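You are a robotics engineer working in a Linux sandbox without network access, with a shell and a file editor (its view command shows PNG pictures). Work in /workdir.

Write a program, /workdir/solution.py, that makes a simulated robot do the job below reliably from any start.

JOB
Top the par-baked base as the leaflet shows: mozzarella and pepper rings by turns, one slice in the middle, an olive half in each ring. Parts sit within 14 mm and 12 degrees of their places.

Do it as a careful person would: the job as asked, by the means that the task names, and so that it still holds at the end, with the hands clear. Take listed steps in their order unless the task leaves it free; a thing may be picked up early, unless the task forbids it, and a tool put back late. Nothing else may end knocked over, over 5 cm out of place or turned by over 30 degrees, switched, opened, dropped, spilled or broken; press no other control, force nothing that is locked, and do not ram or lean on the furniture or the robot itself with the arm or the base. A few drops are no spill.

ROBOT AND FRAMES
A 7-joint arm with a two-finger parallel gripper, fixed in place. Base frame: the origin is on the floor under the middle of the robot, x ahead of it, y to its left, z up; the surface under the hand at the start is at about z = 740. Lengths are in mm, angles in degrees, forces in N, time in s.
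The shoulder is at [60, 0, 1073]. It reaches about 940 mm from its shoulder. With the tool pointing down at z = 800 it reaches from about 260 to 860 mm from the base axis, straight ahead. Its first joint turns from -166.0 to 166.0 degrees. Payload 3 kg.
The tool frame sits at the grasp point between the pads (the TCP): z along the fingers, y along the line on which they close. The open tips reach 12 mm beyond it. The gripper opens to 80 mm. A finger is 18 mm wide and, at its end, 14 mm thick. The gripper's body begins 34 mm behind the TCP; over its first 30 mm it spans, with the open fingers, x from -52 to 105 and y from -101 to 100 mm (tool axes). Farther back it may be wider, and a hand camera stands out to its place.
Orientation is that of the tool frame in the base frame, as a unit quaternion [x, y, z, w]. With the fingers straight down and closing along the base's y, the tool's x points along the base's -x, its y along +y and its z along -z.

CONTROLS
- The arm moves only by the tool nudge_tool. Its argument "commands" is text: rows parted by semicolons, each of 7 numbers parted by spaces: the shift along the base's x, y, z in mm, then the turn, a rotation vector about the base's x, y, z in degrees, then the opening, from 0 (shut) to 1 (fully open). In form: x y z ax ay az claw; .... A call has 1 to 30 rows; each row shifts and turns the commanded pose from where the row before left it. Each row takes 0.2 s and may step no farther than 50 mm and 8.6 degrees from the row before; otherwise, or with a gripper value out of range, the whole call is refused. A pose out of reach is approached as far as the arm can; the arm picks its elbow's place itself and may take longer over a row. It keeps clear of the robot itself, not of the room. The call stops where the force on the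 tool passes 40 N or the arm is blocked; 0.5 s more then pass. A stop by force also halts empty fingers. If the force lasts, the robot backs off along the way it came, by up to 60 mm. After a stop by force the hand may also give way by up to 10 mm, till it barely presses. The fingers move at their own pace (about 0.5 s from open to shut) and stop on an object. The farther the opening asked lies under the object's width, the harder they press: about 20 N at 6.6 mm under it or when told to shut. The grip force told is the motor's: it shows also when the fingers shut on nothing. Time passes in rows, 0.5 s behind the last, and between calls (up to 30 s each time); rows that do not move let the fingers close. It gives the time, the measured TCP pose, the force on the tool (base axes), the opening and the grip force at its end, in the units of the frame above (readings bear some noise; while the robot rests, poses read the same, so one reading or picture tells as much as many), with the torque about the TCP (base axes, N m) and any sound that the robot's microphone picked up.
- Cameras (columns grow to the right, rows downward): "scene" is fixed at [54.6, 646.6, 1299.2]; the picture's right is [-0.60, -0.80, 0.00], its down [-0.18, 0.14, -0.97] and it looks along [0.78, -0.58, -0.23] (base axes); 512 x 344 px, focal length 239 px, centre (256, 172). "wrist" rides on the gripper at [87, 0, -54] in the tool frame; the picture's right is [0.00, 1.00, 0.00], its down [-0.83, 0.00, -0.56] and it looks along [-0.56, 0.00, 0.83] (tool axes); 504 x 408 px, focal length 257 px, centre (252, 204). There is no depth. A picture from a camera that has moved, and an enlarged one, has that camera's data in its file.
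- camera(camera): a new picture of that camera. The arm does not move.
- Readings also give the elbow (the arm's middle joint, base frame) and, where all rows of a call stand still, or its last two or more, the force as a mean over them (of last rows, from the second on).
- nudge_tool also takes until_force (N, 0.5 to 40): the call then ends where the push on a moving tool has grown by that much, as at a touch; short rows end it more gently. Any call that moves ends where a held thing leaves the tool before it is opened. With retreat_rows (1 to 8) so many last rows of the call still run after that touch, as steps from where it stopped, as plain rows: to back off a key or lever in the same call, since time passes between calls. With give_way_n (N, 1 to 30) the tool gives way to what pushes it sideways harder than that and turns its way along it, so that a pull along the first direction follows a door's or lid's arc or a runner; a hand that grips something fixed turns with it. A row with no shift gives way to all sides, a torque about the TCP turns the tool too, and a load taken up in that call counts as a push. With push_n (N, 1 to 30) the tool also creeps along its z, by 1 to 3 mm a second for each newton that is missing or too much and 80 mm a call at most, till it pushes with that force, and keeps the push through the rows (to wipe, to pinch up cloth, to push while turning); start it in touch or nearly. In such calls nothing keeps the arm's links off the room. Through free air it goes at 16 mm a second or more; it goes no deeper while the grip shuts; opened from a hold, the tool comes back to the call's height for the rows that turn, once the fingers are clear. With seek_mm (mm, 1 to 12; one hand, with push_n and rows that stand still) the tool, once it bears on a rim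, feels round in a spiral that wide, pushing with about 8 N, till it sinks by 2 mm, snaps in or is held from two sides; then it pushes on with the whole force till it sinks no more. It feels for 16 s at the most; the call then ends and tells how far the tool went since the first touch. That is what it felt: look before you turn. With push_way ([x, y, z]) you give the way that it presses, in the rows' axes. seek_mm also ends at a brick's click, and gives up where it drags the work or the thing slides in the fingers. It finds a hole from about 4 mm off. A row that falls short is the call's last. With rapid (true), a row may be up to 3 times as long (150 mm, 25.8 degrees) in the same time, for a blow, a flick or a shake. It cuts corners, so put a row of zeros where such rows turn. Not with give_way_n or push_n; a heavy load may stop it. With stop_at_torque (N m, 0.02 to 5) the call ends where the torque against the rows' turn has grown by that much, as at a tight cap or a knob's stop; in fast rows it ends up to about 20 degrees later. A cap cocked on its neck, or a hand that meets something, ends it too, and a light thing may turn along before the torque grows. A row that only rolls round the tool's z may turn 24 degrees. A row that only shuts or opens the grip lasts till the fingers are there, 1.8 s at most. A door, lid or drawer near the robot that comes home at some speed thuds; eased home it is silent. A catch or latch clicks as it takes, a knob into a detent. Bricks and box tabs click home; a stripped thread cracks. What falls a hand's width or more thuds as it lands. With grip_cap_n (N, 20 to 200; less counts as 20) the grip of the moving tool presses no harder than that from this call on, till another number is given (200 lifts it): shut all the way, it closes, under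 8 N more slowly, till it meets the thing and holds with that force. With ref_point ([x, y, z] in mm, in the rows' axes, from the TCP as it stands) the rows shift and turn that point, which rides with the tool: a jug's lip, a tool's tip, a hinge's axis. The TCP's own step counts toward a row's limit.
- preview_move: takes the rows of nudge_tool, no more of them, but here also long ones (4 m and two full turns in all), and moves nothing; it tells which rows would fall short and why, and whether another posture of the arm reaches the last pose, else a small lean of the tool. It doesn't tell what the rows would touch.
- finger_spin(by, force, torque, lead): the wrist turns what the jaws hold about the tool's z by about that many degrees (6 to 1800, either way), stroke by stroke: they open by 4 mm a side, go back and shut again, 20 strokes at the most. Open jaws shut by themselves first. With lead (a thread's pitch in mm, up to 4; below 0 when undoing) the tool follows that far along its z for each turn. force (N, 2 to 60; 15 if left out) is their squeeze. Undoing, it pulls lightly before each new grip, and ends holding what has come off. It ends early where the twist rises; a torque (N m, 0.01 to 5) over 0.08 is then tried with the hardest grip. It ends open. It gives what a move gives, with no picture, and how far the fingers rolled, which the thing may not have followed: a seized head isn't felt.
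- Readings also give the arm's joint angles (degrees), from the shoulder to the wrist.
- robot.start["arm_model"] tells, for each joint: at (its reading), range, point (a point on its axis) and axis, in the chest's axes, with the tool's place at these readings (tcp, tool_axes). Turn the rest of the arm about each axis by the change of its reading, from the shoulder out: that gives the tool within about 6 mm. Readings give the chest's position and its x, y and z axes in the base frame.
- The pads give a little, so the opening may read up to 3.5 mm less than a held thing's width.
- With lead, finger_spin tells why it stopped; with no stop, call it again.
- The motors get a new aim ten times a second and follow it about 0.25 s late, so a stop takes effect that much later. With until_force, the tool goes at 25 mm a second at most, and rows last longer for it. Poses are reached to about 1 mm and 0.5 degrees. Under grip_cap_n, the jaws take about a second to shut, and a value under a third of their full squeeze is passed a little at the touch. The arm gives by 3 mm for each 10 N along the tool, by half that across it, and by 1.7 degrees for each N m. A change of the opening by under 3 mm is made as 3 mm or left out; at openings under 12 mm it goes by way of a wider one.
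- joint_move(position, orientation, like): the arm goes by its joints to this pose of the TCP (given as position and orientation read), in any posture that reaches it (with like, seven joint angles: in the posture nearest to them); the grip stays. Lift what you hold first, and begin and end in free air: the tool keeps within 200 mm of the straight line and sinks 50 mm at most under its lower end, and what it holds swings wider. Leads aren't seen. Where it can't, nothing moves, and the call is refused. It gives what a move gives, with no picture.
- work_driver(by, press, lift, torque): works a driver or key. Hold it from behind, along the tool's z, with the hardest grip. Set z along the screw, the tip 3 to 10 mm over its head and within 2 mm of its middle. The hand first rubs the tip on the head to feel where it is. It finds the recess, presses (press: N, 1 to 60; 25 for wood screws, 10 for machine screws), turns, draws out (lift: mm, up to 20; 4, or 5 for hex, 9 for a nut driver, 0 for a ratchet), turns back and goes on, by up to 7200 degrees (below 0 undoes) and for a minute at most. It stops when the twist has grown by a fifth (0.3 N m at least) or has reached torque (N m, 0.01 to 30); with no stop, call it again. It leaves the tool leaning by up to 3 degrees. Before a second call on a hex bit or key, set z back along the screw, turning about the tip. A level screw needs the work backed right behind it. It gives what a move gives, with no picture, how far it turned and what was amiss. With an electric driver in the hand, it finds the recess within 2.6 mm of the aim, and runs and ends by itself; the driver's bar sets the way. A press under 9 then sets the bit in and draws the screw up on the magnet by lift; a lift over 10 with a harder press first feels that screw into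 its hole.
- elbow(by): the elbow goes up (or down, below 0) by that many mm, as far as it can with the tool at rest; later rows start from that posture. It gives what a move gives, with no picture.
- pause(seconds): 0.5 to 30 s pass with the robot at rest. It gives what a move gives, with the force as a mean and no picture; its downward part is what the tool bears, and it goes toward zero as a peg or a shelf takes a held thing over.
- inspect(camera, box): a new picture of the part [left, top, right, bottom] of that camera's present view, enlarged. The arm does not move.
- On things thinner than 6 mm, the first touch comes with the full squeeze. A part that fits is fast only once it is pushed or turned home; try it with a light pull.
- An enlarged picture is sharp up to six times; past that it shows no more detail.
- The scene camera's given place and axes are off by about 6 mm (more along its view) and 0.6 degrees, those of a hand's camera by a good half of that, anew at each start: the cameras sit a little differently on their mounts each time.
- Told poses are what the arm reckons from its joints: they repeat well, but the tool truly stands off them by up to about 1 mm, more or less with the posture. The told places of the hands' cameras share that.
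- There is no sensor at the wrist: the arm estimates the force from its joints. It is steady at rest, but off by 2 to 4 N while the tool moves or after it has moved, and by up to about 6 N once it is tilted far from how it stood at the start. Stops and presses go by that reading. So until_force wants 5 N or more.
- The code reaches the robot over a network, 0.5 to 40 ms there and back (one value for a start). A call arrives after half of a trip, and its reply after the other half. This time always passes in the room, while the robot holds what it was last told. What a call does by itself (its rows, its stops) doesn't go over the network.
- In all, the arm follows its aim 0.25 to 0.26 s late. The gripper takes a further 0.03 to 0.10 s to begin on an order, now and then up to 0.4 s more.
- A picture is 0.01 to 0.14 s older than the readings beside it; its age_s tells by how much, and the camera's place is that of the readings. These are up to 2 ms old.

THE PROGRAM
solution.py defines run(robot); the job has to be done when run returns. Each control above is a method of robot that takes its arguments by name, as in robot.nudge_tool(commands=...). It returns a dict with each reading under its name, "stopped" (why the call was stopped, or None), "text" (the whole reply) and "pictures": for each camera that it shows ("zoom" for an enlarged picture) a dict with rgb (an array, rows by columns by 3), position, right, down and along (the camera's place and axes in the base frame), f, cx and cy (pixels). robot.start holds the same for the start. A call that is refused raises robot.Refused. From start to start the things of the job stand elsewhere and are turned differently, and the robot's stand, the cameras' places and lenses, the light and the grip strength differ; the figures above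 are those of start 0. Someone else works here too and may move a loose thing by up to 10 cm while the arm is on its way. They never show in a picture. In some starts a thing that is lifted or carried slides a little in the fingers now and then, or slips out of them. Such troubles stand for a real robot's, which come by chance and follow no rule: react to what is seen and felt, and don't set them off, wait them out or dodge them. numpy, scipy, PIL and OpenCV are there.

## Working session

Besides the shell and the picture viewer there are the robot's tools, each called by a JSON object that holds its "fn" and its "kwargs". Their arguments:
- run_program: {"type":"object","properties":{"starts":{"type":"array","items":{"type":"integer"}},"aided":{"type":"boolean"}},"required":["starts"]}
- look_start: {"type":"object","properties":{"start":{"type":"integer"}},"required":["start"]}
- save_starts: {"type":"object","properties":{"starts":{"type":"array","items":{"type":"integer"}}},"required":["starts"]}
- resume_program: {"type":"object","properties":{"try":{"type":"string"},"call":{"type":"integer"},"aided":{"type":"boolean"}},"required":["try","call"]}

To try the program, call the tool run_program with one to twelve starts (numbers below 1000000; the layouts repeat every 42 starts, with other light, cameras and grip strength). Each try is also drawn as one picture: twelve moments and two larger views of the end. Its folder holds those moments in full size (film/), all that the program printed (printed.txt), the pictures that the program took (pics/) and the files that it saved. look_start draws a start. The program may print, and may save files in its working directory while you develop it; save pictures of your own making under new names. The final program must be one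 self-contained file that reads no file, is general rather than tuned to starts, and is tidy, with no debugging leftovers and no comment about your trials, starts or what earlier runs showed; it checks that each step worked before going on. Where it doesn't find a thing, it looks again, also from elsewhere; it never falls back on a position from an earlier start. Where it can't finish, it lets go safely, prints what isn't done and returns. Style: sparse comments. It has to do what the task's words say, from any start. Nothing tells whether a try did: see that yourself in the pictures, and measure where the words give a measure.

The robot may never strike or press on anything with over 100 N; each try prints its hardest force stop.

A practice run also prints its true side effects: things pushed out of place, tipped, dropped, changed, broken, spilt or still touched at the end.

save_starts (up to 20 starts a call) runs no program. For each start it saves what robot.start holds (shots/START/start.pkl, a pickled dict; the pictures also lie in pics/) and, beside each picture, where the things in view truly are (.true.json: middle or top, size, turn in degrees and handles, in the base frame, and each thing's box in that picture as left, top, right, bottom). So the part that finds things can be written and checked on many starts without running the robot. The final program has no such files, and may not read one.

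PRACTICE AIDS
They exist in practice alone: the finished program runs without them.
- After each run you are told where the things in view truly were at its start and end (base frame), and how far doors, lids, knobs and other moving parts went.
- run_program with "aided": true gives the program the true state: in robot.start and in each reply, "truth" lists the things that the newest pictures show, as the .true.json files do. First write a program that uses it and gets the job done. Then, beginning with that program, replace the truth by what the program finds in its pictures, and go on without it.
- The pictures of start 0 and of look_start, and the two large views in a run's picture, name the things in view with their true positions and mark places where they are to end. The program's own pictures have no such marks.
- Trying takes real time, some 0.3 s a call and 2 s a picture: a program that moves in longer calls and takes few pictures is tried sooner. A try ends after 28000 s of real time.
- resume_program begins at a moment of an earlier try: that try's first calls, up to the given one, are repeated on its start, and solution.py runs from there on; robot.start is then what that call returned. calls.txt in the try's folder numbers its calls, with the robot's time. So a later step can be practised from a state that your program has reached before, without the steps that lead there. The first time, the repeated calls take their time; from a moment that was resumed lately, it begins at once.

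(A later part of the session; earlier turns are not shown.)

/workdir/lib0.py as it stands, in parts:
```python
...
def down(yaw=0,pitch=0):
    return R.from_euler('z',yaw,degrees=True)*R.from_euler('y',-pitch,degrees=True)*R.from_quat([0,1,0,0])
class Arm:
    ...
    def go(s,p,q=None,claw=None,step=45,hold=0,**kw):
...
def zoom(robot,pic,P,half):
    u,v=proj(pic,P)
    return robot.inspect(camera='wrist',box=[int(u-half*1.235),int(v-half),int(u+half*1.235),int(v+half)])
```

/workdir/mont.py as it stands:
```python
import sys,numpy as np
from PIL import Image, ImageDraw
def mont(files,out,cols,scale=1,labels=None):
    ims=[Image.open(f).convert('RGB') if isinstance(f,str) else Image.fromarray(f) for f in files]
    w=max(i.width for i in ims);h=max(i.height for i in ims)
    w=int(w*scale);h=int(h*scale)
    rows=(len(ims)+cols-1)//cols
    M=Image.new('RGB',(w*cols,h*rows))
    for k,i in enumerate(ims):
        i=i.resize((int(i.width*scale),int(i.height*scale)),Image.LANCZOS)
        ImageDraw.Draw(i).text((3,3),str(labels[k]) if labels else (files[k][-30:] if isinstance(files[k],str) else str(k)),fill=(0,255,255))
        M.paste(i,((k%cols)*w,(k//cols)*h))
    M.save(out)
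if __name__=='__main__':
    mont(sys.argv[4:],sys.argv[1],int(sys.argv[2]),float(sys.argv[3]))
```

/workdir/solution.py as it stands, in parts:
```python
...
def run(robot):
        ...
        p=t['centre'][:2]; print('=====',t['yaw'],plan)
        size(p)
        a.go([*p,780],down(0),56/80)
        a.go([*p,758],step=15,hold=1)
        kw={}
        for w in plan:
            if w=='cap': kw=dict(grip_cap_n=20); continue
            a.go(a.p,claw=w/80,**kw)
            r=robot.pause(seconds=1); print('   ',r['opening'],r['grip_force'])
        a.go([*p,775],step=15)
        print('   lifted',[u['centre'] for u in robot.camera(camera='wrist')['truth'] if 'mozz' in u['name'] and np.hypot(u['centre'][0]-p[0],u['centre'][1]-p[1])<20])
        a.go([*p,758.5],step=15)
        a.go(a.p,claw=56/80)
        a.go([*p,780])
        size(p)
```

{"fn": "run_program", "kwargs": {"starts": [3,8,9], "aided": true}}

```text
start 3: the program ran to its end; ended at 72 s after 89 calls; force stops 0; side effects: none; picture: runs/009_start3/film.png
truly, at the start (base frame, mm): mozzarella slice middle [590.0, 207.0, 749.0], turned -32.0 degrees; mozzarella slice middle [613.0, 295.0, 749.0], turned 66.0 degrees; mozzarella slice middle [673.0, 226.0, 749.0], turned 22.0 degrees; mozzarella slice middle [697.0, 314.0, 749.0], turned -176.0 degrees; mozzarella slice middle [756.0, 245.0, 749.0], turned -149.0 degrees; green pepper ring middle [765.0, -266.0, 748.0], turned 41.0 degrees; green pepper ring middle [760.0, -346.0, 748.0], turned 88.0 degrees; green pepper ring middle [685.0, -261.0, 748.0], turned 22.0 degrees; green pepper ring middle [680.0, -341.0, 748.0], turned 13.0 degrees; black olive half middle [622.0, -262.0, 749.0], turned 174.0 degrees; black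 olive half middle [618.0, -332.0, 749.0], turned 164.0 degrees; black olive half middle [569.0, -251.0, 749.0], turned -7.0 degrees; black olive half middle [565.0, -315.0, 749.0], turned -164.0 degrees; par-baked base middle [662.0, -20.0, 759.0], turned -90.0 degrees; round serving board middle [662.0, -20.0, 746.0], turned -90.0 degrees; white tray middle [678.0, -301.0, 745.0], turned -94.0 degrees
truly, at the end (base frame, mm): mozzarella slice middle [590.0, 207.0, 749.0], turned -32.0 degrees; mozzarella slice middle [613.0, 295.0, 749.0], turned 66.0 degrees; mozzarella slice middle [673.0, 225.0, 749.0], turned 22.0 degrees; mozzarella slice middle [697.0, 314.0, 749.0], turned -175.0 degrees; mozzarella slice middle [757.0, 245.0, 749.0], turned -149.0 degrees; green pepper ring middle [765.0, -266.0, 748.0], turned 41.0 degrees; green pepper ring middle [760.0, -346.0, 748.0], turned 88.0 degrees; green pepper ring middle [685.0, -261.0, 748.0], turned 22.0 degrees; green pepper ring middle [680.0, -341.0, 748.0], turned 13.0 degrees; black tray middle [664.0, 265.0, 745.0], turned -77.0 degrees; par-baked base middle [662.0, -20.0, 759.0], turned -90.0 degrees; round serving board middle [662.0, -20.0, 746.0], turned -90.0 degrees; garden pizza leaflet middle [932.0, -20.0, 873.0], turned -90.0 degrees
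25.8 759.1] -> [672.5 226.3 759. ] t 41.9 F [0.3, 0.6, -1.4] open 56.3 0.1 None []
go [673. 226. 780.] -> [673.2 225.9 779.1] t 42.6 F [-0.3, -0.1, -2.1] open 56.3 0.1 None []
go [653. 226. 830.] -> [652.8 225.9 830.7] t 43.5 F [-0.7, -0.2, -1.3] open 80.0 0.1 None []
===== -176.0 [49, 45.5]
go [677. 314. 830.] -> [677.6 313.5 830.2] t 44.6 F [-0.1, -1.9, -0.7] open 80.0 0.0 None []
go [697. 314. 780.] -> [696.3 314.2 780.3] t 45.6 F [-0.5, -0.7, -0.4] open 56.0 0.1 None []
go [697. 314. 758.] -> [697.2 314.1 757.5] t 46.7 F [0.3, -0.9, -0.6] open 56.0 0.1 None []
go [697.2 314.1 757.5] -> [697.2 314.1 757.5] t 47.4 F [0.3, -0.7, -0.5] open 49.0 0.1 None []
    49.0 0.0
go [697.2 314.1 757.5] -> [697.2 314.1 757.5] t 50.1 F [0.5, -0.6, -0.6] open 46.1 0.1 None []
    46.1 0.0
go [697. 314. 775.] -> [697.2 314.3 775.3] t 52.6 F [0.6, -0.9, -1.0] open 46.1 0.1 None []
   lifted [[697.0, 314.0, 749.0]]
go [697.  314.  758.5] -> [697.  314.1 758.4] t 53.5 F [0.1, -1.3, 0.3] open 46.1 0.1 None []
go [697.  314.1 758.4] -> [696.9 314.  757.9] t 54.4 F [-0.1, -1.0, 0.0] open 56.0 0.0 None []
go [697. 314. 780.] -> [696.7 314.1 779.5] t 55.3 F [1.8, 0.6, -2.1] open 56.0 0.1 None []
go [677. 314. 830.] -> [677.3 313.  830.5] t 56.3 F [-0.2, -1.0, -1.9] open 80.0 0.1 None []
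===== -149.0 [48.5, 45.5, 42.5]
go [736. 245. 830.] -> [736.5 245.  829.7] t 57.3 F [-1.2, 1.1, -1.3] open 80.0 0.0 None []
go [756. 245. 780.] -> [756.4 245.  781. ] t 58.4 F [0.1, 0.9, -1.2] open 56.0 0.0 None []
go [756. 245. 758.] -> [756.  245.3 757. ] t 59.5 F [-1.2, 0.5, -1.0] open 56.0 0.0 None []
go [756.  245.3 757. ] -> [756.  245.5 757.1] t 60.2 F [0.0, 0.0, -0.9] open 48.1 0.1 None []
    48.1 0.2
go [756.  245.5 757.1] -> [756.  245.4 757.1] t 62.9 F [0.2, 0.0, -0.9] open 45.2 0.9 None []
    45.2 0.1
go [756.  245.4 757.1] -> [756.  245.4 757.1] t 65.4 F [0.1, -0.2, -0.9] open 41.8 1.5 stopped in row 1: the held thing left the tool; the commanded pose is now the measured one []
    41.8 1.9
go [756. 245. 775.] -> [755.4 245.2 774.9] t 67.8 F [-0.2, 0.2, -1.9] open 41.8 1.0 None []
   lifted [[755.0, 245.0, 767.0]]
go [756.  245.  758.5] -> [757.1 244.9 758.6] t 68.8 F [0.7, -1.1, 0.2] open 41.8 2.4 None []
go [757.1 244.9 758.6] -> [757.  244.9 758.5] t 69.7 F [0.8, -0.9, 0.2] open 55.7 0.0 None []
go [756. 245. 780.] -> [755.9 244.4 780.1] t 70.5 F [-0.1, 0.7, -0.9] open 55.7 0.1 None []
go [736. 245. 830.] -> [736.  245.5 830.3] t 71.6 F [-0.2, -0.8, -1.8] open 79.8 0.0 None []

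start 8: the program ran to its end; ended at 67 s after 87 calls; force stops 0; side effects: none; picture: runs/009_start8/film.png
truly, at the start (base frame, mm): mozzarella slice middle [569.0, 170.0, 749.0], turned -46.0 degrees; mozzarella slice middle [612.0, 250.0, 749.0], turned 52.0 degrees; mozzarella slice middle [654.0, 169.0, 749.0], turned 9.0 degrees; mozzarella slice middle [698.0, 249.0, 749.0], turned 170.0 degrees; mozzarella slice middle [739.0, 168.0, 749.0], turned -163.0 degrees; green pepper ring middle [759.0, -331.0, 748.0], turned 40.0 degrees; green pepper ring middle [752.0, -410.0, 748.0], turned 87.0 degrees; green pepper ring middle [679.0, -324.0, 748.0], turned 21.0 degrees; green pepper ring middle [673.0, -404.0, 748.0], turned 12.0 degrees; black olive half middle [616.0, -324.0, 749.0], turned 173.0 degrees; black olive half middle [610.0, -394.0, 749.0], turned 164.0 degrees; black olive half middle [556.0, -301.0, 749.0], turned 114.0 degrees; black olive half middle [521.0, -380.0, 745.0], turned -53.0 degrees; par-baked base middle [662.0, -70.0, 759.0], turned -90.0 degrees; round serving board middle [662.0, -70.0, 746.0], turned -90.0 degrees
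truly, at the end (base frame, mm): mozzarella slice middle [570.0, 170.0, 749.0], turned -46.0 degrees; mozzarella slice middle [613.0, 250.0, 749.0], turned 53.0 degrees; mozzarella slice middle [655.0, 169.0, 749.0], turned 11.0 degrees; mozzarella slice middle [698.0, 250.0, 749.0], turned 170.0 degrees; mozzarella slice middle [741.0, 168.0, 749.0], turned -167.0 degrees; green pepper ring middle [759.0, -331.0, 748.0], turned 40.0 degrees; green pepper ring middle [752.0, -410.0, 748.0], turned 87.0 degrees; green pepper ring middle [679.0, -324.0, 748.0], turned 21.0 degrees; green pepper ring middle [673.0, -404.0, 748.0], turned 12.0 degrees; black olive half middle [616.0, -324.0, 749.0], turned 173.0 degrees; black olive half middle [610.0, -394.0, 749.0], turned 164.0 degrees; black olive half middle [556.0, -301.0, 749.0], turned 114.0 degrees; black olive half middle [521.0, -380.0, 745.0], turned -53.0 degrees; black tray middle [655.0, 209.0, 745.0], turned -91.0 degrees; par-baked base middle [662.0, -70.0, 759.0], turned -90.0 degrees; round serving board middle [662.0, -70.0, 746.0], turned -90.0 degrees
 765.0]]
go [654.  169.  758.5] -> [653.8 168.8 758.7] t 39.5 F [-1.6, -0.7, 1.1] open 43.7 0.6 None []
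go [653.8 168.8 758.7] -> [654.  169.2 758.5] t 40.4 F [-1.5, -0.3, 1.9] open 55.8 0.1 None []
go [654. 169. 780.] -> [652.9 169.  779.5] t 41.2 F [-0.2, 0.3, 1.5] open 55.8 0.0 None []
go [634. 169. 830.] -> [634.9 169.4 830.4] t 42.3 F [-0.2, -0.8, 1.0] open 79.8 0.0 None []
===== 170.0 ['cap', 56, 44]
go [678. 249. 830.] -> [677.8 248.8 830.1] t 43.5 F [0.2, 0.2, 1.1] open 79.8 0.1 None []
go [698. 249. 780.] -> [698.4 249.7 780.8] t 44.5 F [-1.7, -0.2, 2.1] open 55.8 0.1 None []
go [698. 249. 758.] -> [697.7 248.5 757.4] t 45.7 F [-1.0, 0.2, 1.5] open 55.8 0.1 None []
go [697.7 248.5 757.4] -> [697.7 248.4 757.4] t 46.4 F [-1.1, 0.2, 1.7] open 55.8 0.0 None []
    55.8 0.1
go [697.7 248.4 757.4] -> [697.7 248.4 757.5] t 48.9 F [-1.0, 0.2, 1.8] open 44.5 0.9 None []
    44.5 0.9
go [698. 249. 775.] -> [697.6 248.6 774.2] t 51.4 F [-1.2, 0.2, -0.4] open 44.3 0.7 None []
   lifted [[698.0, 248.0, 766.0]]
go [698.  249.  758.5] -> [698.3 249.9 759.6] t 52.3 F [-1.1, -0.7, 1.2] open 44.3 1.0 None []
go [698.3 249.9 759.6] -> [698.3 249.9 759.6] t 53.1 F [-1.2, -0.8, 1.1] open 56.3 0.1 None []
go [698. 249. 780.] -> [697.  248.8 779.3] t 53.8 F [-1.6, -0.1, -0.3] open 56.3 0.1 None []
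go [678. 249. 830.] -> [678.6 248.7 829.8] t 54.8 F [-0.6, 0.3, 1.3] open 80.0 0.1 None []
===== -163.0 ['cap', 46.5, 43.5]
go [719. 168. 830.] -> [719.6 168.5 830.5] t 56.0 F [-2.3, 1.0, 0.1] open 80.0 0.0 None []
go [739. 168. 780.] -> [739.1 167.2 780.4] t 57.2 F [0.8, -0.9, 0.3] open 56.0 0.0 None []
go [739. 168. 758.] -> [738.4 168.5 757.8] t 58.3 F [-1.1, -0.3, 1.5] open 56.0 0.0 None []
go [738.4 168.5 757.8] -> [738.5 168.2 757.7] t 59.3 F [-1.7, 0.2, 2.1] open 46.0 0.1 None []
    46.0 0.1
go [738.5 168.2 757.7] -> [738.5 168.2 757.8] t 61.5 F [-1.7, 0.3, 2.5] open 43.6 1.1 None []
    43.6 1.0
go [739. 168. 775.] -> [738.4 168.4 765. ] t 63.6 F [-1.9, 0.5, 1.2] open 43.4 1.1 stopped in row 1: the held thing left the tool; the commanded pose is now the measured one []
   lifted [[740.0, 168.0, 756.0]]
go [739.  168.  758.5] -> [739.3 167.7 759. ] t 64.4 F [0.4, -0.3, 1.2] open 43.4 0.6 None []
go [739.3 167.7 759. ] -> [739.2 167.7 758.9] t 65.4 F [0.3, -0.4, 1.3] open 56.4 0.0 None []
go [739. 168. 780.] -> [739.  168.  780.1] t 66.3 F [-1.8, 0.8, 0.4] open 56.4 0.1 None []
go [719. 168. 830.] -> [718.5 168.2 829.6] t 67.4 F [-2.4, -0.2, 1.4] open 80.0 0.0 None []

start 9: the program ran to its end; ended at 70 s after 87 calls; force stops 0; side effects: none; picture: runs/009_start9/film.png
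truly, at the start (base frame, mm): mozzarella slice middle [589.0, 276.0, 749.0], turned -45.0 degrees; mozzarella slice middle [632.0, 356.0, 749.0], turned 53.0 degrees; mozzarella slice middle [674.0, 276.0, 749.0], turned 9.0 degrees; mozzarella slice middle [718.0, 356.0, 749.0], turned 171.0 degrees; mozzarella slice middle [759.0, 275.0, 749.0], turned -162.0 degrees; green pepper ring middle [752.0, -200.0, 748.0], turned 45.0 degrees; green pepper ring middle [770.0, -283.0, 748.0], turned -104.0 degrees; green pepper ring middle [667.0, -187.0, 748.0], turned 78.0 degrees; green pepper ring middle [677.0, -306.0, 748.0], turned 163.0 degrees; black olive half middle [609.0, -205.0, 749.0], turned 178.0 degrees; black olive half middle [609.0, -275.0, 749.0], turned 168.0 degrees; black olive half middle [567.0, -205.0, 749.0], turned 167.0 degrees; black olive half middle [567.0, -275.0, 749.0], turned 165.0 degrees; white tray middle [667.0, -240.0, 745.0], turned -90.0 degrees
truly, at the end (base frame, mm): mozzarella slice middle [589.0, 276.0, 749.0], turned -45.0 degrees; mozzarella slice middle [632.0, 356.0, 749.0], turned 53.0 degrees; mozzarella slice middle [674.0, 276.0, 749.0], turned 10.0 degrees; mozzarella slice middle [718.0, 356.0, 749.0], turned 171.0 degrees; mozzarella slice middle [759.0, 276.0, 749.0], turned -163.0 degrees; green pepper ring middle [752.0, -200.0, 748.0], turned 45.0 degrees; green pepper ring middle [770.0, -283.0, 748.0], turned -104.0 degrees; green pepper ring middle [667.0, -187.0, 748.0], turned 78.0 degrees; green pepper ring middle [677.0, -306.0, 748.0], turned 163.0 degrees; black tray middle [674.0, 316.0, 745.0], turned -90.0 degrees; par-baked base middle [662.0, 30.0, 759.0], turned -90.0 degrees; round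 serving board middle [662.0, 30.0, 746.0], turned -90.0 degrees; garden pizza leaflet middle [932.0, 30.0, 873.0], turned -90.0 degrees
 []
   lifted [[674.0, 276.0, 767.0]]
go [674.  276.  758.5] -> [673.8 275.9 758. ] t 41.1 F [0.2, 0.6, 0.2] open 41.6 2.0 None []
go [673.8 275.9 758. ] -> [673.7 275.9 757.9] t 42.1 F [0.1, 0.6, 0.2] open 55.8 0.0 None []
go [674. 276. 780.] -> [674.2 275.8 779.5] t 42.8 F [0.9, 0.0, -0.1] open 55.8 0.1 None []
go [654. 276. 830.] -> [654.  276.5 830.1] t 43.8 F [2.5, -0.6, 0.9] open 79.9 0.1 None []
===== 171.0 [56, 42]
go [698. 356. 830.] -> [698.5 355.7 830.3] t 44.9 F [1.0, -1.5, -0.1] open 79.9 0.0 None []
go [718. 356. 780.] -> [718.4 355.7 778.9] t 46.6 F [0.8, 0.2, 0.8] open 55.8 0.1 None []
go [718. 356. 758.] -> [717.5 355.6 758.3] t 47.7 F [-0.2, -0.4, 0.2] open 55.8 0.1 None []
go [717.5 355.6 758.3] -> [717.6 355.6 758.6] t 48.4 F [-0.3, -0.5, 0.3] open 55.8 0.1 None []
    55.8 0.1
go [717.6 355.6 758.6] -> [717.6 355.6 758.6] t 51.1 F [-0.2, -0.6, 0.3] open 41.9 1.4 stopped in row 1: the held thing left the tool; the commanded pose is now the measured one []
    41.9 1.2
go [718. 356. 775.] -> [718.  356.1 774.5] t 53.5 F [0.1, -0.9, 0.4] open 41.9 1.5 None []
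   lifted [[718.0, 356.0, 765.0]]
go [718.  356.  758.5] -> [717.9 355.9 758.9] t 54.4 F [0.7, -0.4, 0.5] open 41.9 1.4 None []
go [717.9 355.9 758.9] -> [717.9 355.8 758.6] t 55.3 F [0.5, -0.4, 0.5] open 56.1 0.1 None []
go [718. 356. 780.] -> [717.8 355.4 780. ] t 56.0 F [-0.2, -0.3, -0.4] open 56.1 0.0 None []
go [698. 356. 830.] -> [698.3 356.8 830.6] t 56.9 F [0.9, -1.0, 1.2] open 79.9 0.0 None []
===== -162.0 [56, 46]
go [739. 275. 830.] -> [738.1 275.2 829.7] t 58.1 F [0.8, 0.2, 1.0] open 79.9 0.1 None []
go [759. 275. 780.] -> [760.  273.8 780.4] t 59.0 F [-0.1, -0.1, 0.2] open 56.1 0.1 None []
go [759. 275. 758.] -> [759.  275.6 757.8] t 60.1 F [0.3, 0.2, 0.1] open 56.1 0.1 None []
go [759.  275.6 757.8] -> [758.9 275.6 757.7] t 60.8 F [0.1, 0.2, 0.1] open 56.1 0.0 None []
    56.1 0.2
go [758.9 275.6 757.7] -> [758.9 275.5 757.7] t 63.2 F [0.1, 0.3, 0.2] open 45.9 0.0 None []
    45.9 0.0
go [759. 275. 775.] -> [758.3 275.1 774.8] t 65.7 F [0.8, -0.9, 0.0] open 45.9 0.0 None []
   lifted [[759.0, 276.0, 749.0]]
go [759.  275.  758.5] -> [759.6 275.4 758.5] t 66.6 F [0.5, -0.7, 0.1] open 45.9 0.0 None []
go [759.6 275.4 758.5] -> [759.7 275.5 758.5] t 67.3 F [0.6, -0.5, 0.0] open 56.1 0.1 None []
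go [759. 275. 780.] -> [758.6 275.  779.3] t 68.2 F [0.2, 0.9, 1.0] open 56.1 0.1 None []
go [739. 275. 830.] -> [739.3 274.4 831. ] t 69.6 F [1.6, -1.2, 0.5] open 79.9 0.1 None []
```

```bash
cd /workdir; for s in 3 8 9; do grep -E "=====|^   |left" runs/009_start$s/printed.txt | sed -E 's/^go.*open/   ! open/' | cut -c1-60 | tr '\n' '|' | sed 's/=====/\n/g'; echo; done
cat > vis0.py <<'E'
import cv2,json,numpy as np,glob
from PIL import Image
def load(f):
    c=json.load(open(f[:-3]+'json')); pic={k:np.array(v) for k,v in c.items()}
    pic['rgb']=np.array(Image.open(f).convert('RGB')); return pic
def ortho(pic,c,z,half,s):
    g=(np.arange(int(2*half*s))+.5)/s-half
    P=np.stack(np.broadcast_arrays(c[0]+g[None,:],c[1]+g[:,None],z),-1)
    d=P-pic['position']; w=d@pic['along']
    u=pic['cx']+pic['f']*(d@pic['right'])/w-.5; v=pic['cy']+pic['f']*(d@pic['down'])/w-.5
    return cv2.remap(pic['rgb'],u.astype('f4'),v.astype('f4'),cv2.INTER_LINEAR)
def centre(pic,z):
    d=pic['along']+(252-pic['cx'])/pic['f']*pic['right']+(204-pic['cy'])/pic['f']*pic['down']
    return pic['position']+d*(z-pic['position'][2])/d[2]
E
python3 -c "
from vis0 import *
from mont import mont
ims=[];L=[]
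for s in (3,8,9):
  for f in sorted(glob.glob(f'runs/009_start{s}/pics/*zoom.png')):
    p=load(f); o=ortho(p,centre(p,754),754,32,5)
    g=o.mean(-1); m=g>(np.percentile(g,20)+np.percentile(g,80))/2
    n,l,st,ce=cv2.connectedComponentsWithStats(m.astype('u1')); i=l[160,160]
    L.append('%.1f %.1f'%(st[i,2]/5,st[i,3]/5)); ims.append(o)
print(L); mont(ims,'/tmp/z.png',10,0.6,L)
"
```

```text
 -32.0 [48, 45]|    48.1 0.1|    45.2 0.2|   lifted [[589.0, 207.0, 766.0]]|
 66.0 [47.5, 44.5]|    48.1 0.1|   ! open 44.4 0.9 stopped in row 1: the held thing left the|    44.1 0.7|   lifted [[613.0, 295.0, 766.0]]|
 22.0 [47, 44]|    47.0 0.1|    44.1 0.8|   lifted [[673.0, 226.0, 766.0]]|
 -176.0 [49, 45.5]|    49.0 0.0|    46.1 0.0|   lifted [[697.0, 314.0, 749.0]]|
 -149.0 [48.5, 45.5, 42.5]|    48.1 0.2|    45.2 0.1|   ! open 41.8 1.5 stopped in row 1: the held thing left the|    41.8 1.9|   lifted [[755.0, 245.0, 767.0]]|

 -46.0 ['cap', 48, 45]|    48.0 0.0|    43.3 1.0|   lifted [[570.0, 170.0, 766.0]]|
 52.0 ['cap', 47.5, 44.5]|    48.0 0.1|    44.2 0.4|   lifted [[612.0, 250.0, 766.0]]|
 9.0 ['cap', 47, 44]|    47.1 0.1|    43.6 0.0|   lifted [[656.0, 169.0, 765.0]]|
 170.0 ['cap', 56, 44]|    55.8 0.1|    44.5 0.9|   lifted [[698.0, 248.0, 766.0]]|
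 -163.0 ['cap', 46.5, 43.5]|    46.0 0.1|    43.6 1.0|   ! open 43.4 1.1 stopped in row 1: the held thing left the|   lifted [[740.0, 168.0, 756.0]]|

 -45.0 [56, 45]|    56.1 0.0|    44.9 0.5|   lifted [[589.0, 276.0, 766.0]]|
 53.0 [56, 44]|    55.8 0.0|    44.2 1.1|   lifted [[632.0, 356.0, 766.0]]|
 9.0 [56, 43]|    56.1 0.0|    41.6 1.4|   lifted [[674.0, 276.0, 767.0]]|
 171.0 [56, 42]|    55.8 0.1|   ! open 41.9 1.4 stopped in row 1: the held thing left the|    41.9 1.2|   lifted [[718.0, 356.0, 765.0]]|
 -162.0 [56, 46]|    56.1 0.2|    45.9 0.0|   lifted [[759.0, 276.0, 749.0]]|
['48.4 44.2', '48.4 44.2', '47.2 45.8', '47.0 45.6', '48.8 43.6', '48.8 43.8', '49.2 43.4', '49.2 43.4', '48.4 44.0', '48.6 44.0', '47.0 46.2', '47.2 46.4', '48.0 46.4', '48.0 46.6', '49.0 44.8', '49.4 45.2', '49.8 44.8', '50.2 45.2', '49.8 45.0', '49.8 44.8', '48.4 46.0', '48.6 46.0', '48.2 46.4', '48.4 46.2', '50.0 44.8', '49.8 44.6', '49.8 44.6', '49.8 44.6', '49.8 44.8', '49.8 45.0']
```

View /tmp/z.png

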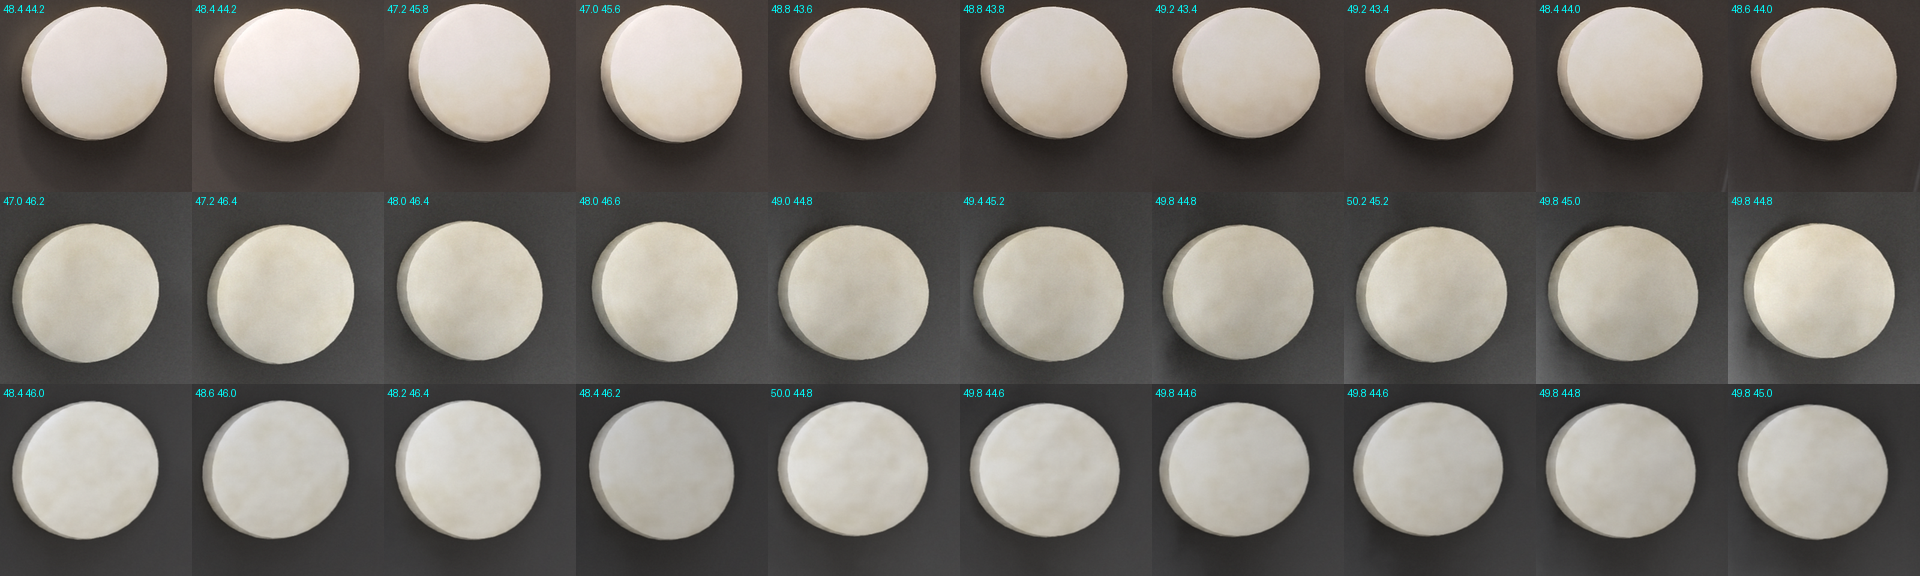

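```bash
cd /workdir; python3 - <<'E'
s=open('solution.py').read()
i=s.index('plans={'); j=s.index('[k]')
s=s[:i]+"plans={618:[[56,40],[56,38],[56,36],[56,34],[56,32]],5:[[60,40],[60,39],[60,38],[60,37],[60,30]],693:[[62,41],[62,40],[62,39],[62,38],[62,28]]}"+s[j:]
s=s.replace("robot.pause(seconds=1)","robot.pause(seconds=6)")
open('solution.py','w').write(s)
E
```

```text
(no output)
```

{"fn": "run_program", "kwargs": {"starts": [3,8,9], "aided": true}}

```text
start 3: the program ran to its end; ended at 121 s after 87 calls; force stops 0; side effects: topping cheese3 broken; picture: runs/010_start3/film.png
truly, at the start (base frame, mm): mozzarella slice middle [590.0, 207.0, 749.0], turned -32.0 degrees; mozzarella slice middle [613.0, 295.0, 749.0], turned 66.0 degrees; mozzarella slice middle [673.0, 226.0, 749.0], turned 22.0 degrees; mozzarella slice middle [697.0, 314.0, 749.0], turned -176.0 degrees; mozzarella slice middle [756.0, 245.0, 749.0], turned -149.0 degrees; green pepper ring middle [765.0, -266.0, 748.0], turned 41.0 degrees; green pepper ring middle [760.0, -346.0, 748.0], turned 88.0 degrees; green pepper ring middle [685.0, -261.0, 748.0], turned 22.0 degrees; green pepper ring middle [680.0, -341.0, 748.0], turned 13.0 degrees; black olive half middle [622.0, -262.0, 749.0], turned 174.0 degrees; black olive half middle [618.0, -332.0, 749.0], turned 164.0 degrees; black olive half middle [569.0, -251.0, 749.0], turned -7.0 degrees; black olive half middle [565.0, -315.0, 749.0], turned -164.0 degrees; par-baked base middle [662.0, -20.0, 759.0], turned -90.0 degrees; round serving board middle [662.0, -20.0, 746.0], turned -90.0 degrees; white tray middle [678.0, -301.0, 745.0], turned -94.0 degrees
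truly, at the end (base frame, mm): mozzarella slice middle [591.0, 207.0, 749.0], turned -33.0 degrees; mozzarella slice middle [614.0, 295.0, 749.0], turned 66.0 degrees; mozzarella slice middle [673.0, 226.0, 749.0], turned 22.0 degrees; mozzarella slice middle [696.0, 314.0, 749.0], turned -174.0 degrees; mozzarella slice middle [756.0, 244.0, 749.0], turned -149.0 degrees; green pepper ring middle [765.0, -266.0, 748.0], turned 41.0 degrees; green pepper ring middle [760.0, -346.0, 748.0], turned 88.0 degrees; green pepper ring middle [685.0, -261.0, 748.0], turned 22.0 degrees; green pepper ring middle [680.0, -341.0, 748.0], turned 13.0 degrees; black tray middle [664.0, 265.0, 745.0], turned -77.0 degrees; par-baked base middle [662.0, -20.0, 759.0], turned -90.0 degrees; round serving board middle [662.0, -20.0, 746.0], turned -90.0 degrees; garden pizza leaflet middle [932.0, -20.0, 873.0], turned -90.0 degrees
.8 774.8] t 69.3 F [0.3, -0.6, -0.5] open 36.5 1.7 None []
   lifted [[673.0, 226.0, 767.0]]
go [673.  226.  758.5] -> [673.4 226.7 758.8] t 70.3 F [0.2, -0.6, -1.0] open 36.5 1.8 None []
go [673.4 226.7 758.8] -> [672.4 226.1 758.7] t 71.2 F [0.3, -1.0, -0.3] open 56.3 0.1 None []
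go [673. 226. 780.] -> [673.3 226.5 779.4] t 71.9 F [-2.1, -0.3, -1.4] open 56.3 0.0 None []
go [653. 226. 830.] -> [653.2 225.9 830.4] t 72.8 F [-0.6, 0.5, -1.4] open 80.0 0.1 None []
===== -176.0 [56, 34]
go [677. 314. 830.] -> [677.  313.  829.9] t 74.0 F [0.8, -0.6, -1.3] open 80.0 0.2 None []
go [697. 314. 780.] -> [696.3 315.5 780.9] t 75.2 F [-1.7, 0.7, 0.8] open 56.0 0.1 None []
go [697. 314. 758.] -> [697.  313.  757.8] t 76.3 F [-1.1, 0.3, -1.3] open 56.0 0.0 None []
go [697.  313.  757.8] -> [697.1 313.1 758. ] t 77.0 F [-1.3, 0.1, -1.3] open 56.0 0.1 None []
    56.0 0.1
go [697.1 313.1 758. ] -> [697.1 313.2 758.2] t 85.2 F [-1.1, 0.1, 0.1] open 35.4 6.4 None []
    35.4 7.0
go [697. 314. 775.] -> [697.2 314.4 774.7] t 92.6 F [-0.6, -0.5, -1.1] open 35.4 7.2 None []
   lifted [[696.0, 314.0, 766.0]]
go [697.  314.  758.5] -> [697.  314.  758.6] t 93.6 F [-0.8, 0.0, -0.3] open 35.4 7.5 None []
go [697.  314.  758.6] -> [696.8 313.9 758.2] t 94.5 F [-1.1, 0.0, -0.7] open 56.3 0.1 None []
go [697. 314. 780.] -> [697.2 314.  779.3] t 95.2 F [1.3, 0.1, -2.2] open 56.3 0.1 None []
go [677. 314. 830.] -> [676.6 314.1 831.1] t 96.1 F [-1.0, -0.1, -0.9] open 80.0 0.0 None []
===== -149.0 [56, 32]
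go [736. 245. 830.] -> [736.2 245.3 829.7] t 97.3 F [0.4, 0.8, -1.5] open 80.0 0.1 None []
go [756. 245. 780.] -> [756.5 244.7 779. ] t 99.0 F [-1.2, -0.6, -0.5] open 56.0 0.1 None []
go [756. 245. 758.] -> [755.9 244.6 758.9] t 100.9 F [-0.3, 0.3, -0.4] open 56.0 0.0 None []
go [755.9 244.6 758.9] -> [755.8 244.6 758.7] t 101.6 F [-0.3, 0.2, -0.3] open 56.0 0.1 None []
    56.0 0.0
go [755.8 244.6 758.7] -> [755.8 244.6 758.6] t 109.7 F [-0.4, 0.2, -0.3] open 33.6 9.2 None []
    33.6 8.4
go [756. 245. 775.] -> [755.7 245.6 775.6] t 117.2 F [-1.0, 1.7, -1.4] open 33.6 8.8 None []
   lifted [[756.0, 246.0, 766.0]]
go [756.  245.  758.5] -> [756.1 244.4 758.6] t 118.1 F [0.4, 0.7, 0.9] open 33.6 8.8 None []
go [756.1 244.4 758.6] -> [756.1 244.4 757.6] t 119.0 F [0.6, 0.1, 0.2] open 55.7 0.1 None []
go [756. 245. 780.] -> [756.  245.3 780.5] t 119.9 F [-0.7, -0.5, -0.1] open 55.7 0.1 None []
go [736. 245. 830.] -> [736.1 245.  829.5] t 120.8 F [-0.5, -0.4, 0.8] open 79.5 0.0 None []

start 8: the program ran to its end; ended at 122 s after 87 calls; force stops 0; side effects: topping cheese5 broken; picture: runs/010_start8/film.png
truly, at the start (base frame, mm): mozzarella slice middle [569.0, 170.0, 749.0], turned -46.0 degrees; mozzarella slice middle [612.0, 250.0, 749.0], turned 52.0 degrees; mozzarella slice middle [654.0, 169.0, 749.0], turned 9.0 degrees; mozzarella slice middle [698.0, 249.0, 749.0], turned 170.0 degrees; mozzarella slice middle [739.0, 168.0, 749.0], turned -163.0 degrees; green pepper ring middle [759.0, -331.0, 748.0], turned 40.0 degrees; green pepper ring middle [752.0, -410.0, 748.0], turned 87.0 degrees; green pepper ring middle [679.0, -324.0, 748.0], turned 21.0 degrees; green pepper ring middle [673.0, -404.0, 748.0], turned 12.0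 degrees; black olive half middle [616.0, -324.0, 749.0], turned 173.0 degrees; black olive half middle [610.0, -394.0, 749.0], turned 164.0 degrees; black olive half middle [556.0, -301.0, 749.0], turned 114.0 degrees; black olive half middle [521.0, -380.0, 745.0], turned -53.0 degrees; par-baked base middle [662.0, -70.0, 759.0], turned -90.0 degrees; round serving board middle [662.0, -70.0, 746.0], turned -90.0 degrees
truly, at the end (base frame, mm): mozzarella slice middle [571.0, 170.0, 749.0], turned -49.0 degrees; mozzarella slice middle [612.0, 250.0, 749.0], turned 56.0 degrees; mozzarella slice middle [654.0, 168.0, 749.0], turned 9.0 degrees; mozzarella slice middle [698.0, 249.0, 749.0], turned 169.0 degrees; mozzarella slice middle [742.0, 167.0, 749.0], turned -169.0 degrees; green pepper ring middle [759.0, -331.0, 748.0], turned 40.0 degrees; green pepper ring middle [752.0, -410.0, 748.0], turned 87.0 degrees; green pepper ring middle [679.0, -324.0, 748.0], turned 21.0 degrees; green pepper ring middle [673.0, -404.0, 748.0], turned 12.0 degrees; black olive half middle [616.0, -324.0, 749.0], turned 173.0 degrees; black olive half middle [610.0, -394.0, 749.0], turned 164.0 degrees; black olive half middle [556.0, -301.0, 749.0], turned 114.0 degrees; black olive half middle [521.0, -380.0, 745.0], turned -53.0 degrees; black tray middle [655.0, 209.0, 745.0], turned -91.0 degrees; par-baked base middle [662.0, -70.0, 759.0], turned -90.0 degrees; round serving board middle [662.0, -70.0, 746.0], turned -90.0 degrees
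3.8 169.8 775.1] t 70.1 F [-0.5, 0.1, 0.8] open 39.0 3.8 None []
   lifted [[654.0, 169.0, 767.0]]
go [654.  169.  758.5] -> [653.8 168.2 758.3] t 71.1 F [0.8, 1.2, 1.4] open 39.0 3.9 None []
go [653.8 168.2 758.3] -> [653.9 168.2 758.2] t 72.0 F [0.7, 1.3, 1.5] open 55.9 0.1 None []
go [654. 169. 780.] -> [654.  169.3 779.6] t 72.8 F [-0.6, -0.5, 0.5] open 55.9 0.0 None []
go [634. 169. 830.] -> [633.4 168.4 830.6] t 73.7 F [-1.9, 0.8, -0.2] open 80.0 0.0 None []
===== 170.0 [60, 37]
go [678. 249. 830.] -> [678.1 249.3 829.7] t 75.0 F [-1.7, -0.3, 0.6] open 80.0 0.1 None []
go [698. 249. 780.] -> [699.3 249.3 780.5] t 76.2 F [-0.3, -0.9, 1.4] open 55.9 0.1 None []
go [698. 249. 758.] -> [697.3 249.  758.2] t 77.3 F [-0.8, 0.0, 1.3] open 55.9 0.1 None []
go [697.3 249.  758.2] -> [697.3 249.  758.2] t 78.3 F [-0.8, 0.1, 1.3] open 59.9 0.0 None []
    59.9 0.1
go [697.3 249.  758.2] -> [697.5 249.1 758.2] t 86.4 F [-1.0, -0.1, 3.4] open 38.0 2.0 None []
    38.5 3.3
go [698. 249. 775.] -> [697.7 249.1 774.4] t 94.1 F [-0.6, -0.8, 1.6] open 38.5 3.1 None []
   lifted [[698.0, 249.0, 765.0]]
go [698.  249.  758.5] -> [698.5 248.9 758.6] t 95.1 F [0.0, -0.8, 1.5] open 38.6 3.4 None []
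go [698.5 248.9 758.6] -> [698.4 248.9 758.5] t 96.0 F [0.0, -0.7, 1.7] open 55.6 0.1 None []
go [698. 249. 780.] -> [696.9 249.  778.9] t 96.8 F [-1.2, 0.5, 0.5] open 55.6 0.1 None []
go [678. 249. 830.] -> [678.7 249.1 831.2] t 97.7 F [0.2, 0.1, 0.1] open 79.6 0.1 None []
===== -163.0 [60, 30]
go [719. 168. 830.] -> [718.9 167.7 830.1] t 98.9 F [-0.4, -0.1, 0.8] open 79.6 0.0 None []
go [739. 168. 780.] -> [739.8 167.8 778.7] t 100.7 F [-0.1, -0.4, 2.0] open 55.6 0.0 None []
go [739. 168. 758.] -> [738.3 167.8 759.2] t 102.6 F [-1.2, -0.5, -0.3] open 55.6 0.0 None []
go [738.3 167.8 759.2] -> [738.4 167.8 759.2] t 103.4 F [-1.2, -0.6, -0.3] open 59.5 0.0 None []
    59.5 0.1
go [738.4 167.8 759.2] -> [738.3 167.8 759.1] t 110.9 F [-1.2, -0.5, -0.3] open 34.5 9.0 None []
    32.1 6.8
go [739. 168. 775.] -> [738.8 169.1 775.6] t 118.3 F [-0.8, 0.3, 0.1] open 32.1 7.8 None []
   lifted [[742.0, 169.0, 766.0]]
go [739.  168.  758.5] -> [739.4 167.3 758.6] t 119.3 F [-0.6, -1.1, 0.4] open 32.1 7.9 None []
go [739.4 167.3 758.6] -> [739.4 167.3 758.5] t 120.3 F [-0.7, -1.3, -0.2] open 56.2 0.0 None []
go [739. 168. 780.] -> [738.1 167.6 779. ] t 121.0 F [0.2, 0.2, -0.4] open 56.2 0.1 None []
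go [719. 168. 830.] -> [719.6 168.9 830.3] t 122.1 F [-0.2, -0.2, 1.0] open 80.0 0.1 None []

start 9: the program ran to its end; ended at 123 s after 87 calls; force stops 0; side effects: topping cheese4 broken; topping cheese5 broken; picture: runs/010_start9/film.png
truly, at the start (base frame, mm): mozzarella slice middle [589.0, 276.0, 749.0], turned -45.0 degrees; mozzarella slice middle [632.0, 356.0, 749.0], turned 53.0 degrees; mozzarella slice middle [674.0, 276.0, 749.0], turned 9.0 degrees; mozzarella slice middle [718.0, 356.0, 749.0], turned 171.0 degrees; mozzarella slice middle [759.0, 275.0, 749.0], turned -162.0 degrees; green pepper ring middle [752.0, -200.0, 748.0], turned 45.0 degrees; green pepper ring middle [770.0, -283.0, 748.0], turned -104.0 degrees; green pepper ring middle [667.0, -187.0, 748.0], turned 78.0 degrees; green pepper ring middle [677.0, -306.0, 748.0], turned 163.0 degrees; black olive half middle [609.0, -205.0, 749.0], turned 178.0 degrees; black olive half middle [609.0, -275.0, 749.0], turned 168.0 degrees; black olive half middle [567.0, -205.0, 749.0], turned 167.0 degrees; black olive half middle [567.0, -275.0, 749.0], turned 165.0 degrees; white tray middle [667.0, -240.0, 745.0], turned -90.0 degrees
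truly, at the end (base frame, mm): mozzarella slice middle [590.0, 277.0, 749.0], turned -45.0 degrees; mozzarella slice middle [632.0, 356.0, 749.0], turned 54.0 degrees; mozzarella slice middle [675.0, 276.0, 749.0], turned 10.0 degrees; mozzarella slice middle [718.0, 357.0, 749.0], turned 169.0 degrees; mozzarella slice middle [758.0, 275.0, 749.0], turned -168.0 degrees; green pepper ring middle [752.0, -200.0, 748.0], turned 45.0 degrees; green pepper ring middle [770.0, -283.0, 748.0], turned -104.0 degrees; green pepper ring middle [667.0, -187.0, 748.0], turned 78.0 degrees; green pepper ring middle [677.0, -306.0, 748.0], turned 163.0 degrees; black tray middle [674.0, 316.0, 745.0], turned -90.0 degrees; par-baked base middle [662.0, 30.0, 759.0], turned -90.0 degrees; round serving board middle [662.0, 30.0, 746.0], turned -90.0 degrees; garden pizza leaflet middle [932.0, 30.0, 873.0], turned -90.0 degrees
0 F [-0.2, -0.1, 0.5] open 39.3 3.3 None []
go [674.2 275.9 758.6] -> [674.2 275.9 758.6] t 72.9 F [-0.5, 0.1, 0.6] open 56.1 0.2 None []
go [674. 276. 780.] -> [673.9 275.8 779.5] t 73.6 F [0.4, -0.4, 0.2] open 56.1 0.1 None []
go [654. 276. 830.] -> [653.4 276.9 831.4] t 74.5 F [2.0, -0.8, 2.1] open 79.9 0.1 None []
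===== 171.0 [62, 38]
go [698. 356. 830.] -> [698.8 355.1 829.4] t 75.7 F [1.5, -0.4, 0.9] open 79.9 0.0 None []
go [718. 356. 780.] -> [717.5 355.9 780.3] t 76.6 F [0.5, 0.1, 0.9] open 56.1 0.0 None []
go [718. 356. 758.] -> [718.2 356.  757.4] t 77.8 F [0.6, -0.1, 0.9] open 56.1 0.1 None []
go [718.2 356.  757.4] -> [718.2 356.  757.4] t 78.7 F [0.4, -0.1, 0.7] open 62.0 0.0 None []
    62.0 0.0
go [718.2 356.  757.4] -> [718.1 356.  757.4] t 86.3 F [0.4, -0.1, 0.7] open 37.6 0.1 stopped in row 1: the held thing left the tool; the commanded pose is now the measured one []
    38.0 1.2
go [718. 356. 775.] -> [717.5 356.  775. ] t 93.7 F [0.7, 0.7, 0.2] open 38.0 1.5 None []
   lifted [[717.0, 356.0, 766.0]]
go [718.  356.  758.5] -> [718.1 356.9 758.2] t 94.6 F [1.0, 1.4, 0.8] open 38.0 1.3 None []
go [718.1 356.9 758.2] -> [718.1 356.9 758.2] t 95.5 F [0.9, 1.5, 1.1] open 55.8 0.1 None []
go [718. 356. 780.] -> [717.7 355.3 780.5] t 96.2 F [0.5, 0.0, 0.0] open 55.8 0.0 None []
go [698. 356. 830.] -> [698.7 356.6 830.5] t 97.1 F [0.1, -0.5, 0.5] open 79.9 0.1 None []
===== -162.0 [62, 28]
go [739. 275. 830.] -> [738.1 275.6 829.7] t 99.0 F [1.0, 0.2, 1.5] open 79.9 0.0 None []
go [759. 275. 780.] -> [759.4 274.1 779.6] t 101.2 F [0.7, 0.4, 0.3] open 55.8 0.1 None []
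go [759. 275. 758.] -> [759.  275.3 758.3] t 102.4 F [0.4, 0.3, 1.6] open 55.8 0.2 None []
go [759.  275.3 758.3] -> [759.  275.3 758.4] t 103.5 F [0.5, 0.2, 1.6] open 62.0 0.0 None []
    62.0 0.1
go [759.  275.3 758.4] -> [759.1 275.4 758.8] t 111.6 F [-0.4, -0.5, 2.2] open 27.1 6.4 stopped in row 1: the held thing left the tool; the commanded pose is now the measured one []
    28.1 1.6
go [759. 275. 775.] -> [758.8 275.2 774.5] t 119.0 F [0.9, 0.0, -0.6] open 28.1 2.1 None []
   lifted [[757.0, 275.0, 765.0]]
go [759.  275.  758.5] -> [759.2 274.9 759. ] t 120.0 F [-0.6, 0.0, -0.3] open 28.1 1.4 None []
go [759.2 274.9 759. ] -> [759.2 275.  759. ] t 120.9 F [-0.5, 0.0, 0.1] open 56.1 0.1 None []
go [759. 275. 780.] -> [758.5 274.8 779.8] t 121.7 F [0.9, -0.5, 1.2] open 56.1 0.0 None []
go [739. 275. 830.] -> [739.4 274.9 830. ] t 123.1 F [1.3, 0.0, 0.3] open 79.9 0.1 None []
```

```bash
cd /workdir; for s in 3 8 9; do grep -E "=====|^   |left" runs/010_start$s/printed.txt | sed -E 's/^go.*open/   ! open/' | cut -c1-60 | tr '\n' '|' | sed 's/=====/\n/g'; echo; done
python3 -c "
from vis0 import *
for s in (3,8,9):
  L=[]
  for f in sorted(glob.glob(f'runs/010_start{s}/pics/*zoom.png')):
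    p=load(f); o=ortho(p,centre(p,754),754,32,5)
    g=o.mean(-1); m=g>(np.percentile(g,20)+np.percentile(g,80))/2
    n,l,st,ce=cv2.connectedComponentsWithStats(m.astype('u1')); i=l[160,160]
    L.append('%.1f'%(st[i,3]/5))
  print(L)
"
```

```text
 -32.0 [56, 40]|    56.0 0.1|    40.6 1.7|   lifted [[590.0, 207.0, 766.0]]|
 66.0 [56, 38]|    55.7 0.0|    39.1 4.1|   lifted [[614.0, 295.0, 766.0]]|
 22.0 [56, 36]|    56.0 0.1|    36.5 1.7|   lifted [[673.0, 226.0, 767.0]]|
 -176.0 [56, 34]|    56.0 0.1|    35.4 7.0|   lifted [[696.0, 314.0, 766.0]]|
 -149.0 [56, 32]|    56.0 0.0|    33.6 8.4|   lifted [[756.0, 246.0, 766.0]]|

 -46.0 [60, 40]|    60.1 0.1|   ! open 36.5 12.8 stopped in row 1: the held thing left th|    40.7 1.9|   lifted [[570.0, 170.0, 766.0]]|
 52.0 [60, 39]|    59.7 0.1|    39.4 2.6|   lifted [[611.0, 250.0, 766.0]]|
 9.0 [60, 38]|    60.1 0.2|    39.0 3.3|   lifted [[654.0, 169.0, 767.0]]|
 170.0 [60, 37]|    59.9 0.1|    38.5 3.3|   lifted [[698.0, 249.0, 765.0]]|
 -163.0 [60, 30]|    59.5 0.1|    32.1 6.8|   lifted [[742.0, 169.0, 766.0]]|

 -45.0 [62, 41]|    62.0 0.0|   ! open 39.3 4.2 stopped in row 1: the held thing left the|    39.3 4.0|   lifted [[589.0, 276.0, 766.0]]|
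 53.0 [62, 40]|    61.7 0.1|   ! open 38.6 4.3 stopped in row 1: the held thing left the|    38.6 3.6|   lifted [[632.0, 356.0, 767.0]]|
 9.0 [62, 39]|    61.4 0.1|    39.3 3.4|   lifted [[675.0, 277.0, 766.0]]|
 171.0 [62, 38]|    62.0 0.0|   ! open 37.6 0.1 stopped in row 1: the held thing left the|    38.0 1.2|   lifted [[717.0, 356.0, 766.0]]|
 -162.0 [62, 28]|    62.0 0.1|   ! open 27.1 6.4 stopped in row 1: the held thing left the|    28.1 1.6|   lifted [[757.0, 275.0, 765.0]]|
['44.2', '44.2', '45.6', '45.6', '43.8', '38.4', '43.4', '42.0', '44.0', '41.8']
['46.2', '45.4', '46.6', '46.6', '44.8', '45.0', '44.8', '45.0', '45.2', '40.8']
['45.8', '45.8', '46.4', '46.2', '44.6', '44.6', '44.6', '40.4', '44.8', '30.6']
```

```bash
cd /workdir; cat lib0.py - > solution.py <<'E'
def run(robot):
    a=Arm(robot)
    a.go([560,230,900],down(0))
    T=[t for t in robot.camera(camera='wrist')['truth'] if 'mozz' in t['name']]
    T.sort(key=lambda t:t['centre'][0])
    plans=[[56,43],[56,47,43],[56,46,42],[56,42],[56,48,44.5,41]]
    def size(p):
        a.go([p[0]-20,p[1],830],down(0,-15),1)
        pic=robot.camera(camera='wrist')['pictures']['wrist']
        zoom(robot,pic,[p[0],p[1],754],60)
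    for t,plan in zip(T,plans):
        p=t['centre'][:2]; print('=====',t['yaw'],plan)
        size(p)
        a.go([*p,780],down(0),56/80)
        a.go([*p,758],step=15,hold=1)
        for k in range(14):
            for w in plan:
                r=robot.nudge_tool(commands='0 0 0 0 0 0 %f'%(w/80))
            r2=robot.pause(seconds=0.5); print('   %s/%s%s>%s/%s'%(r['opening'],r['grip_force'],'!' if r['stopped'] else '',r2['opening'],r2['grip_force']))
        a.go(a.p,claw=56/80)
        a.go([*p,780])
        size(p)
E
```

```text
(no output)
```

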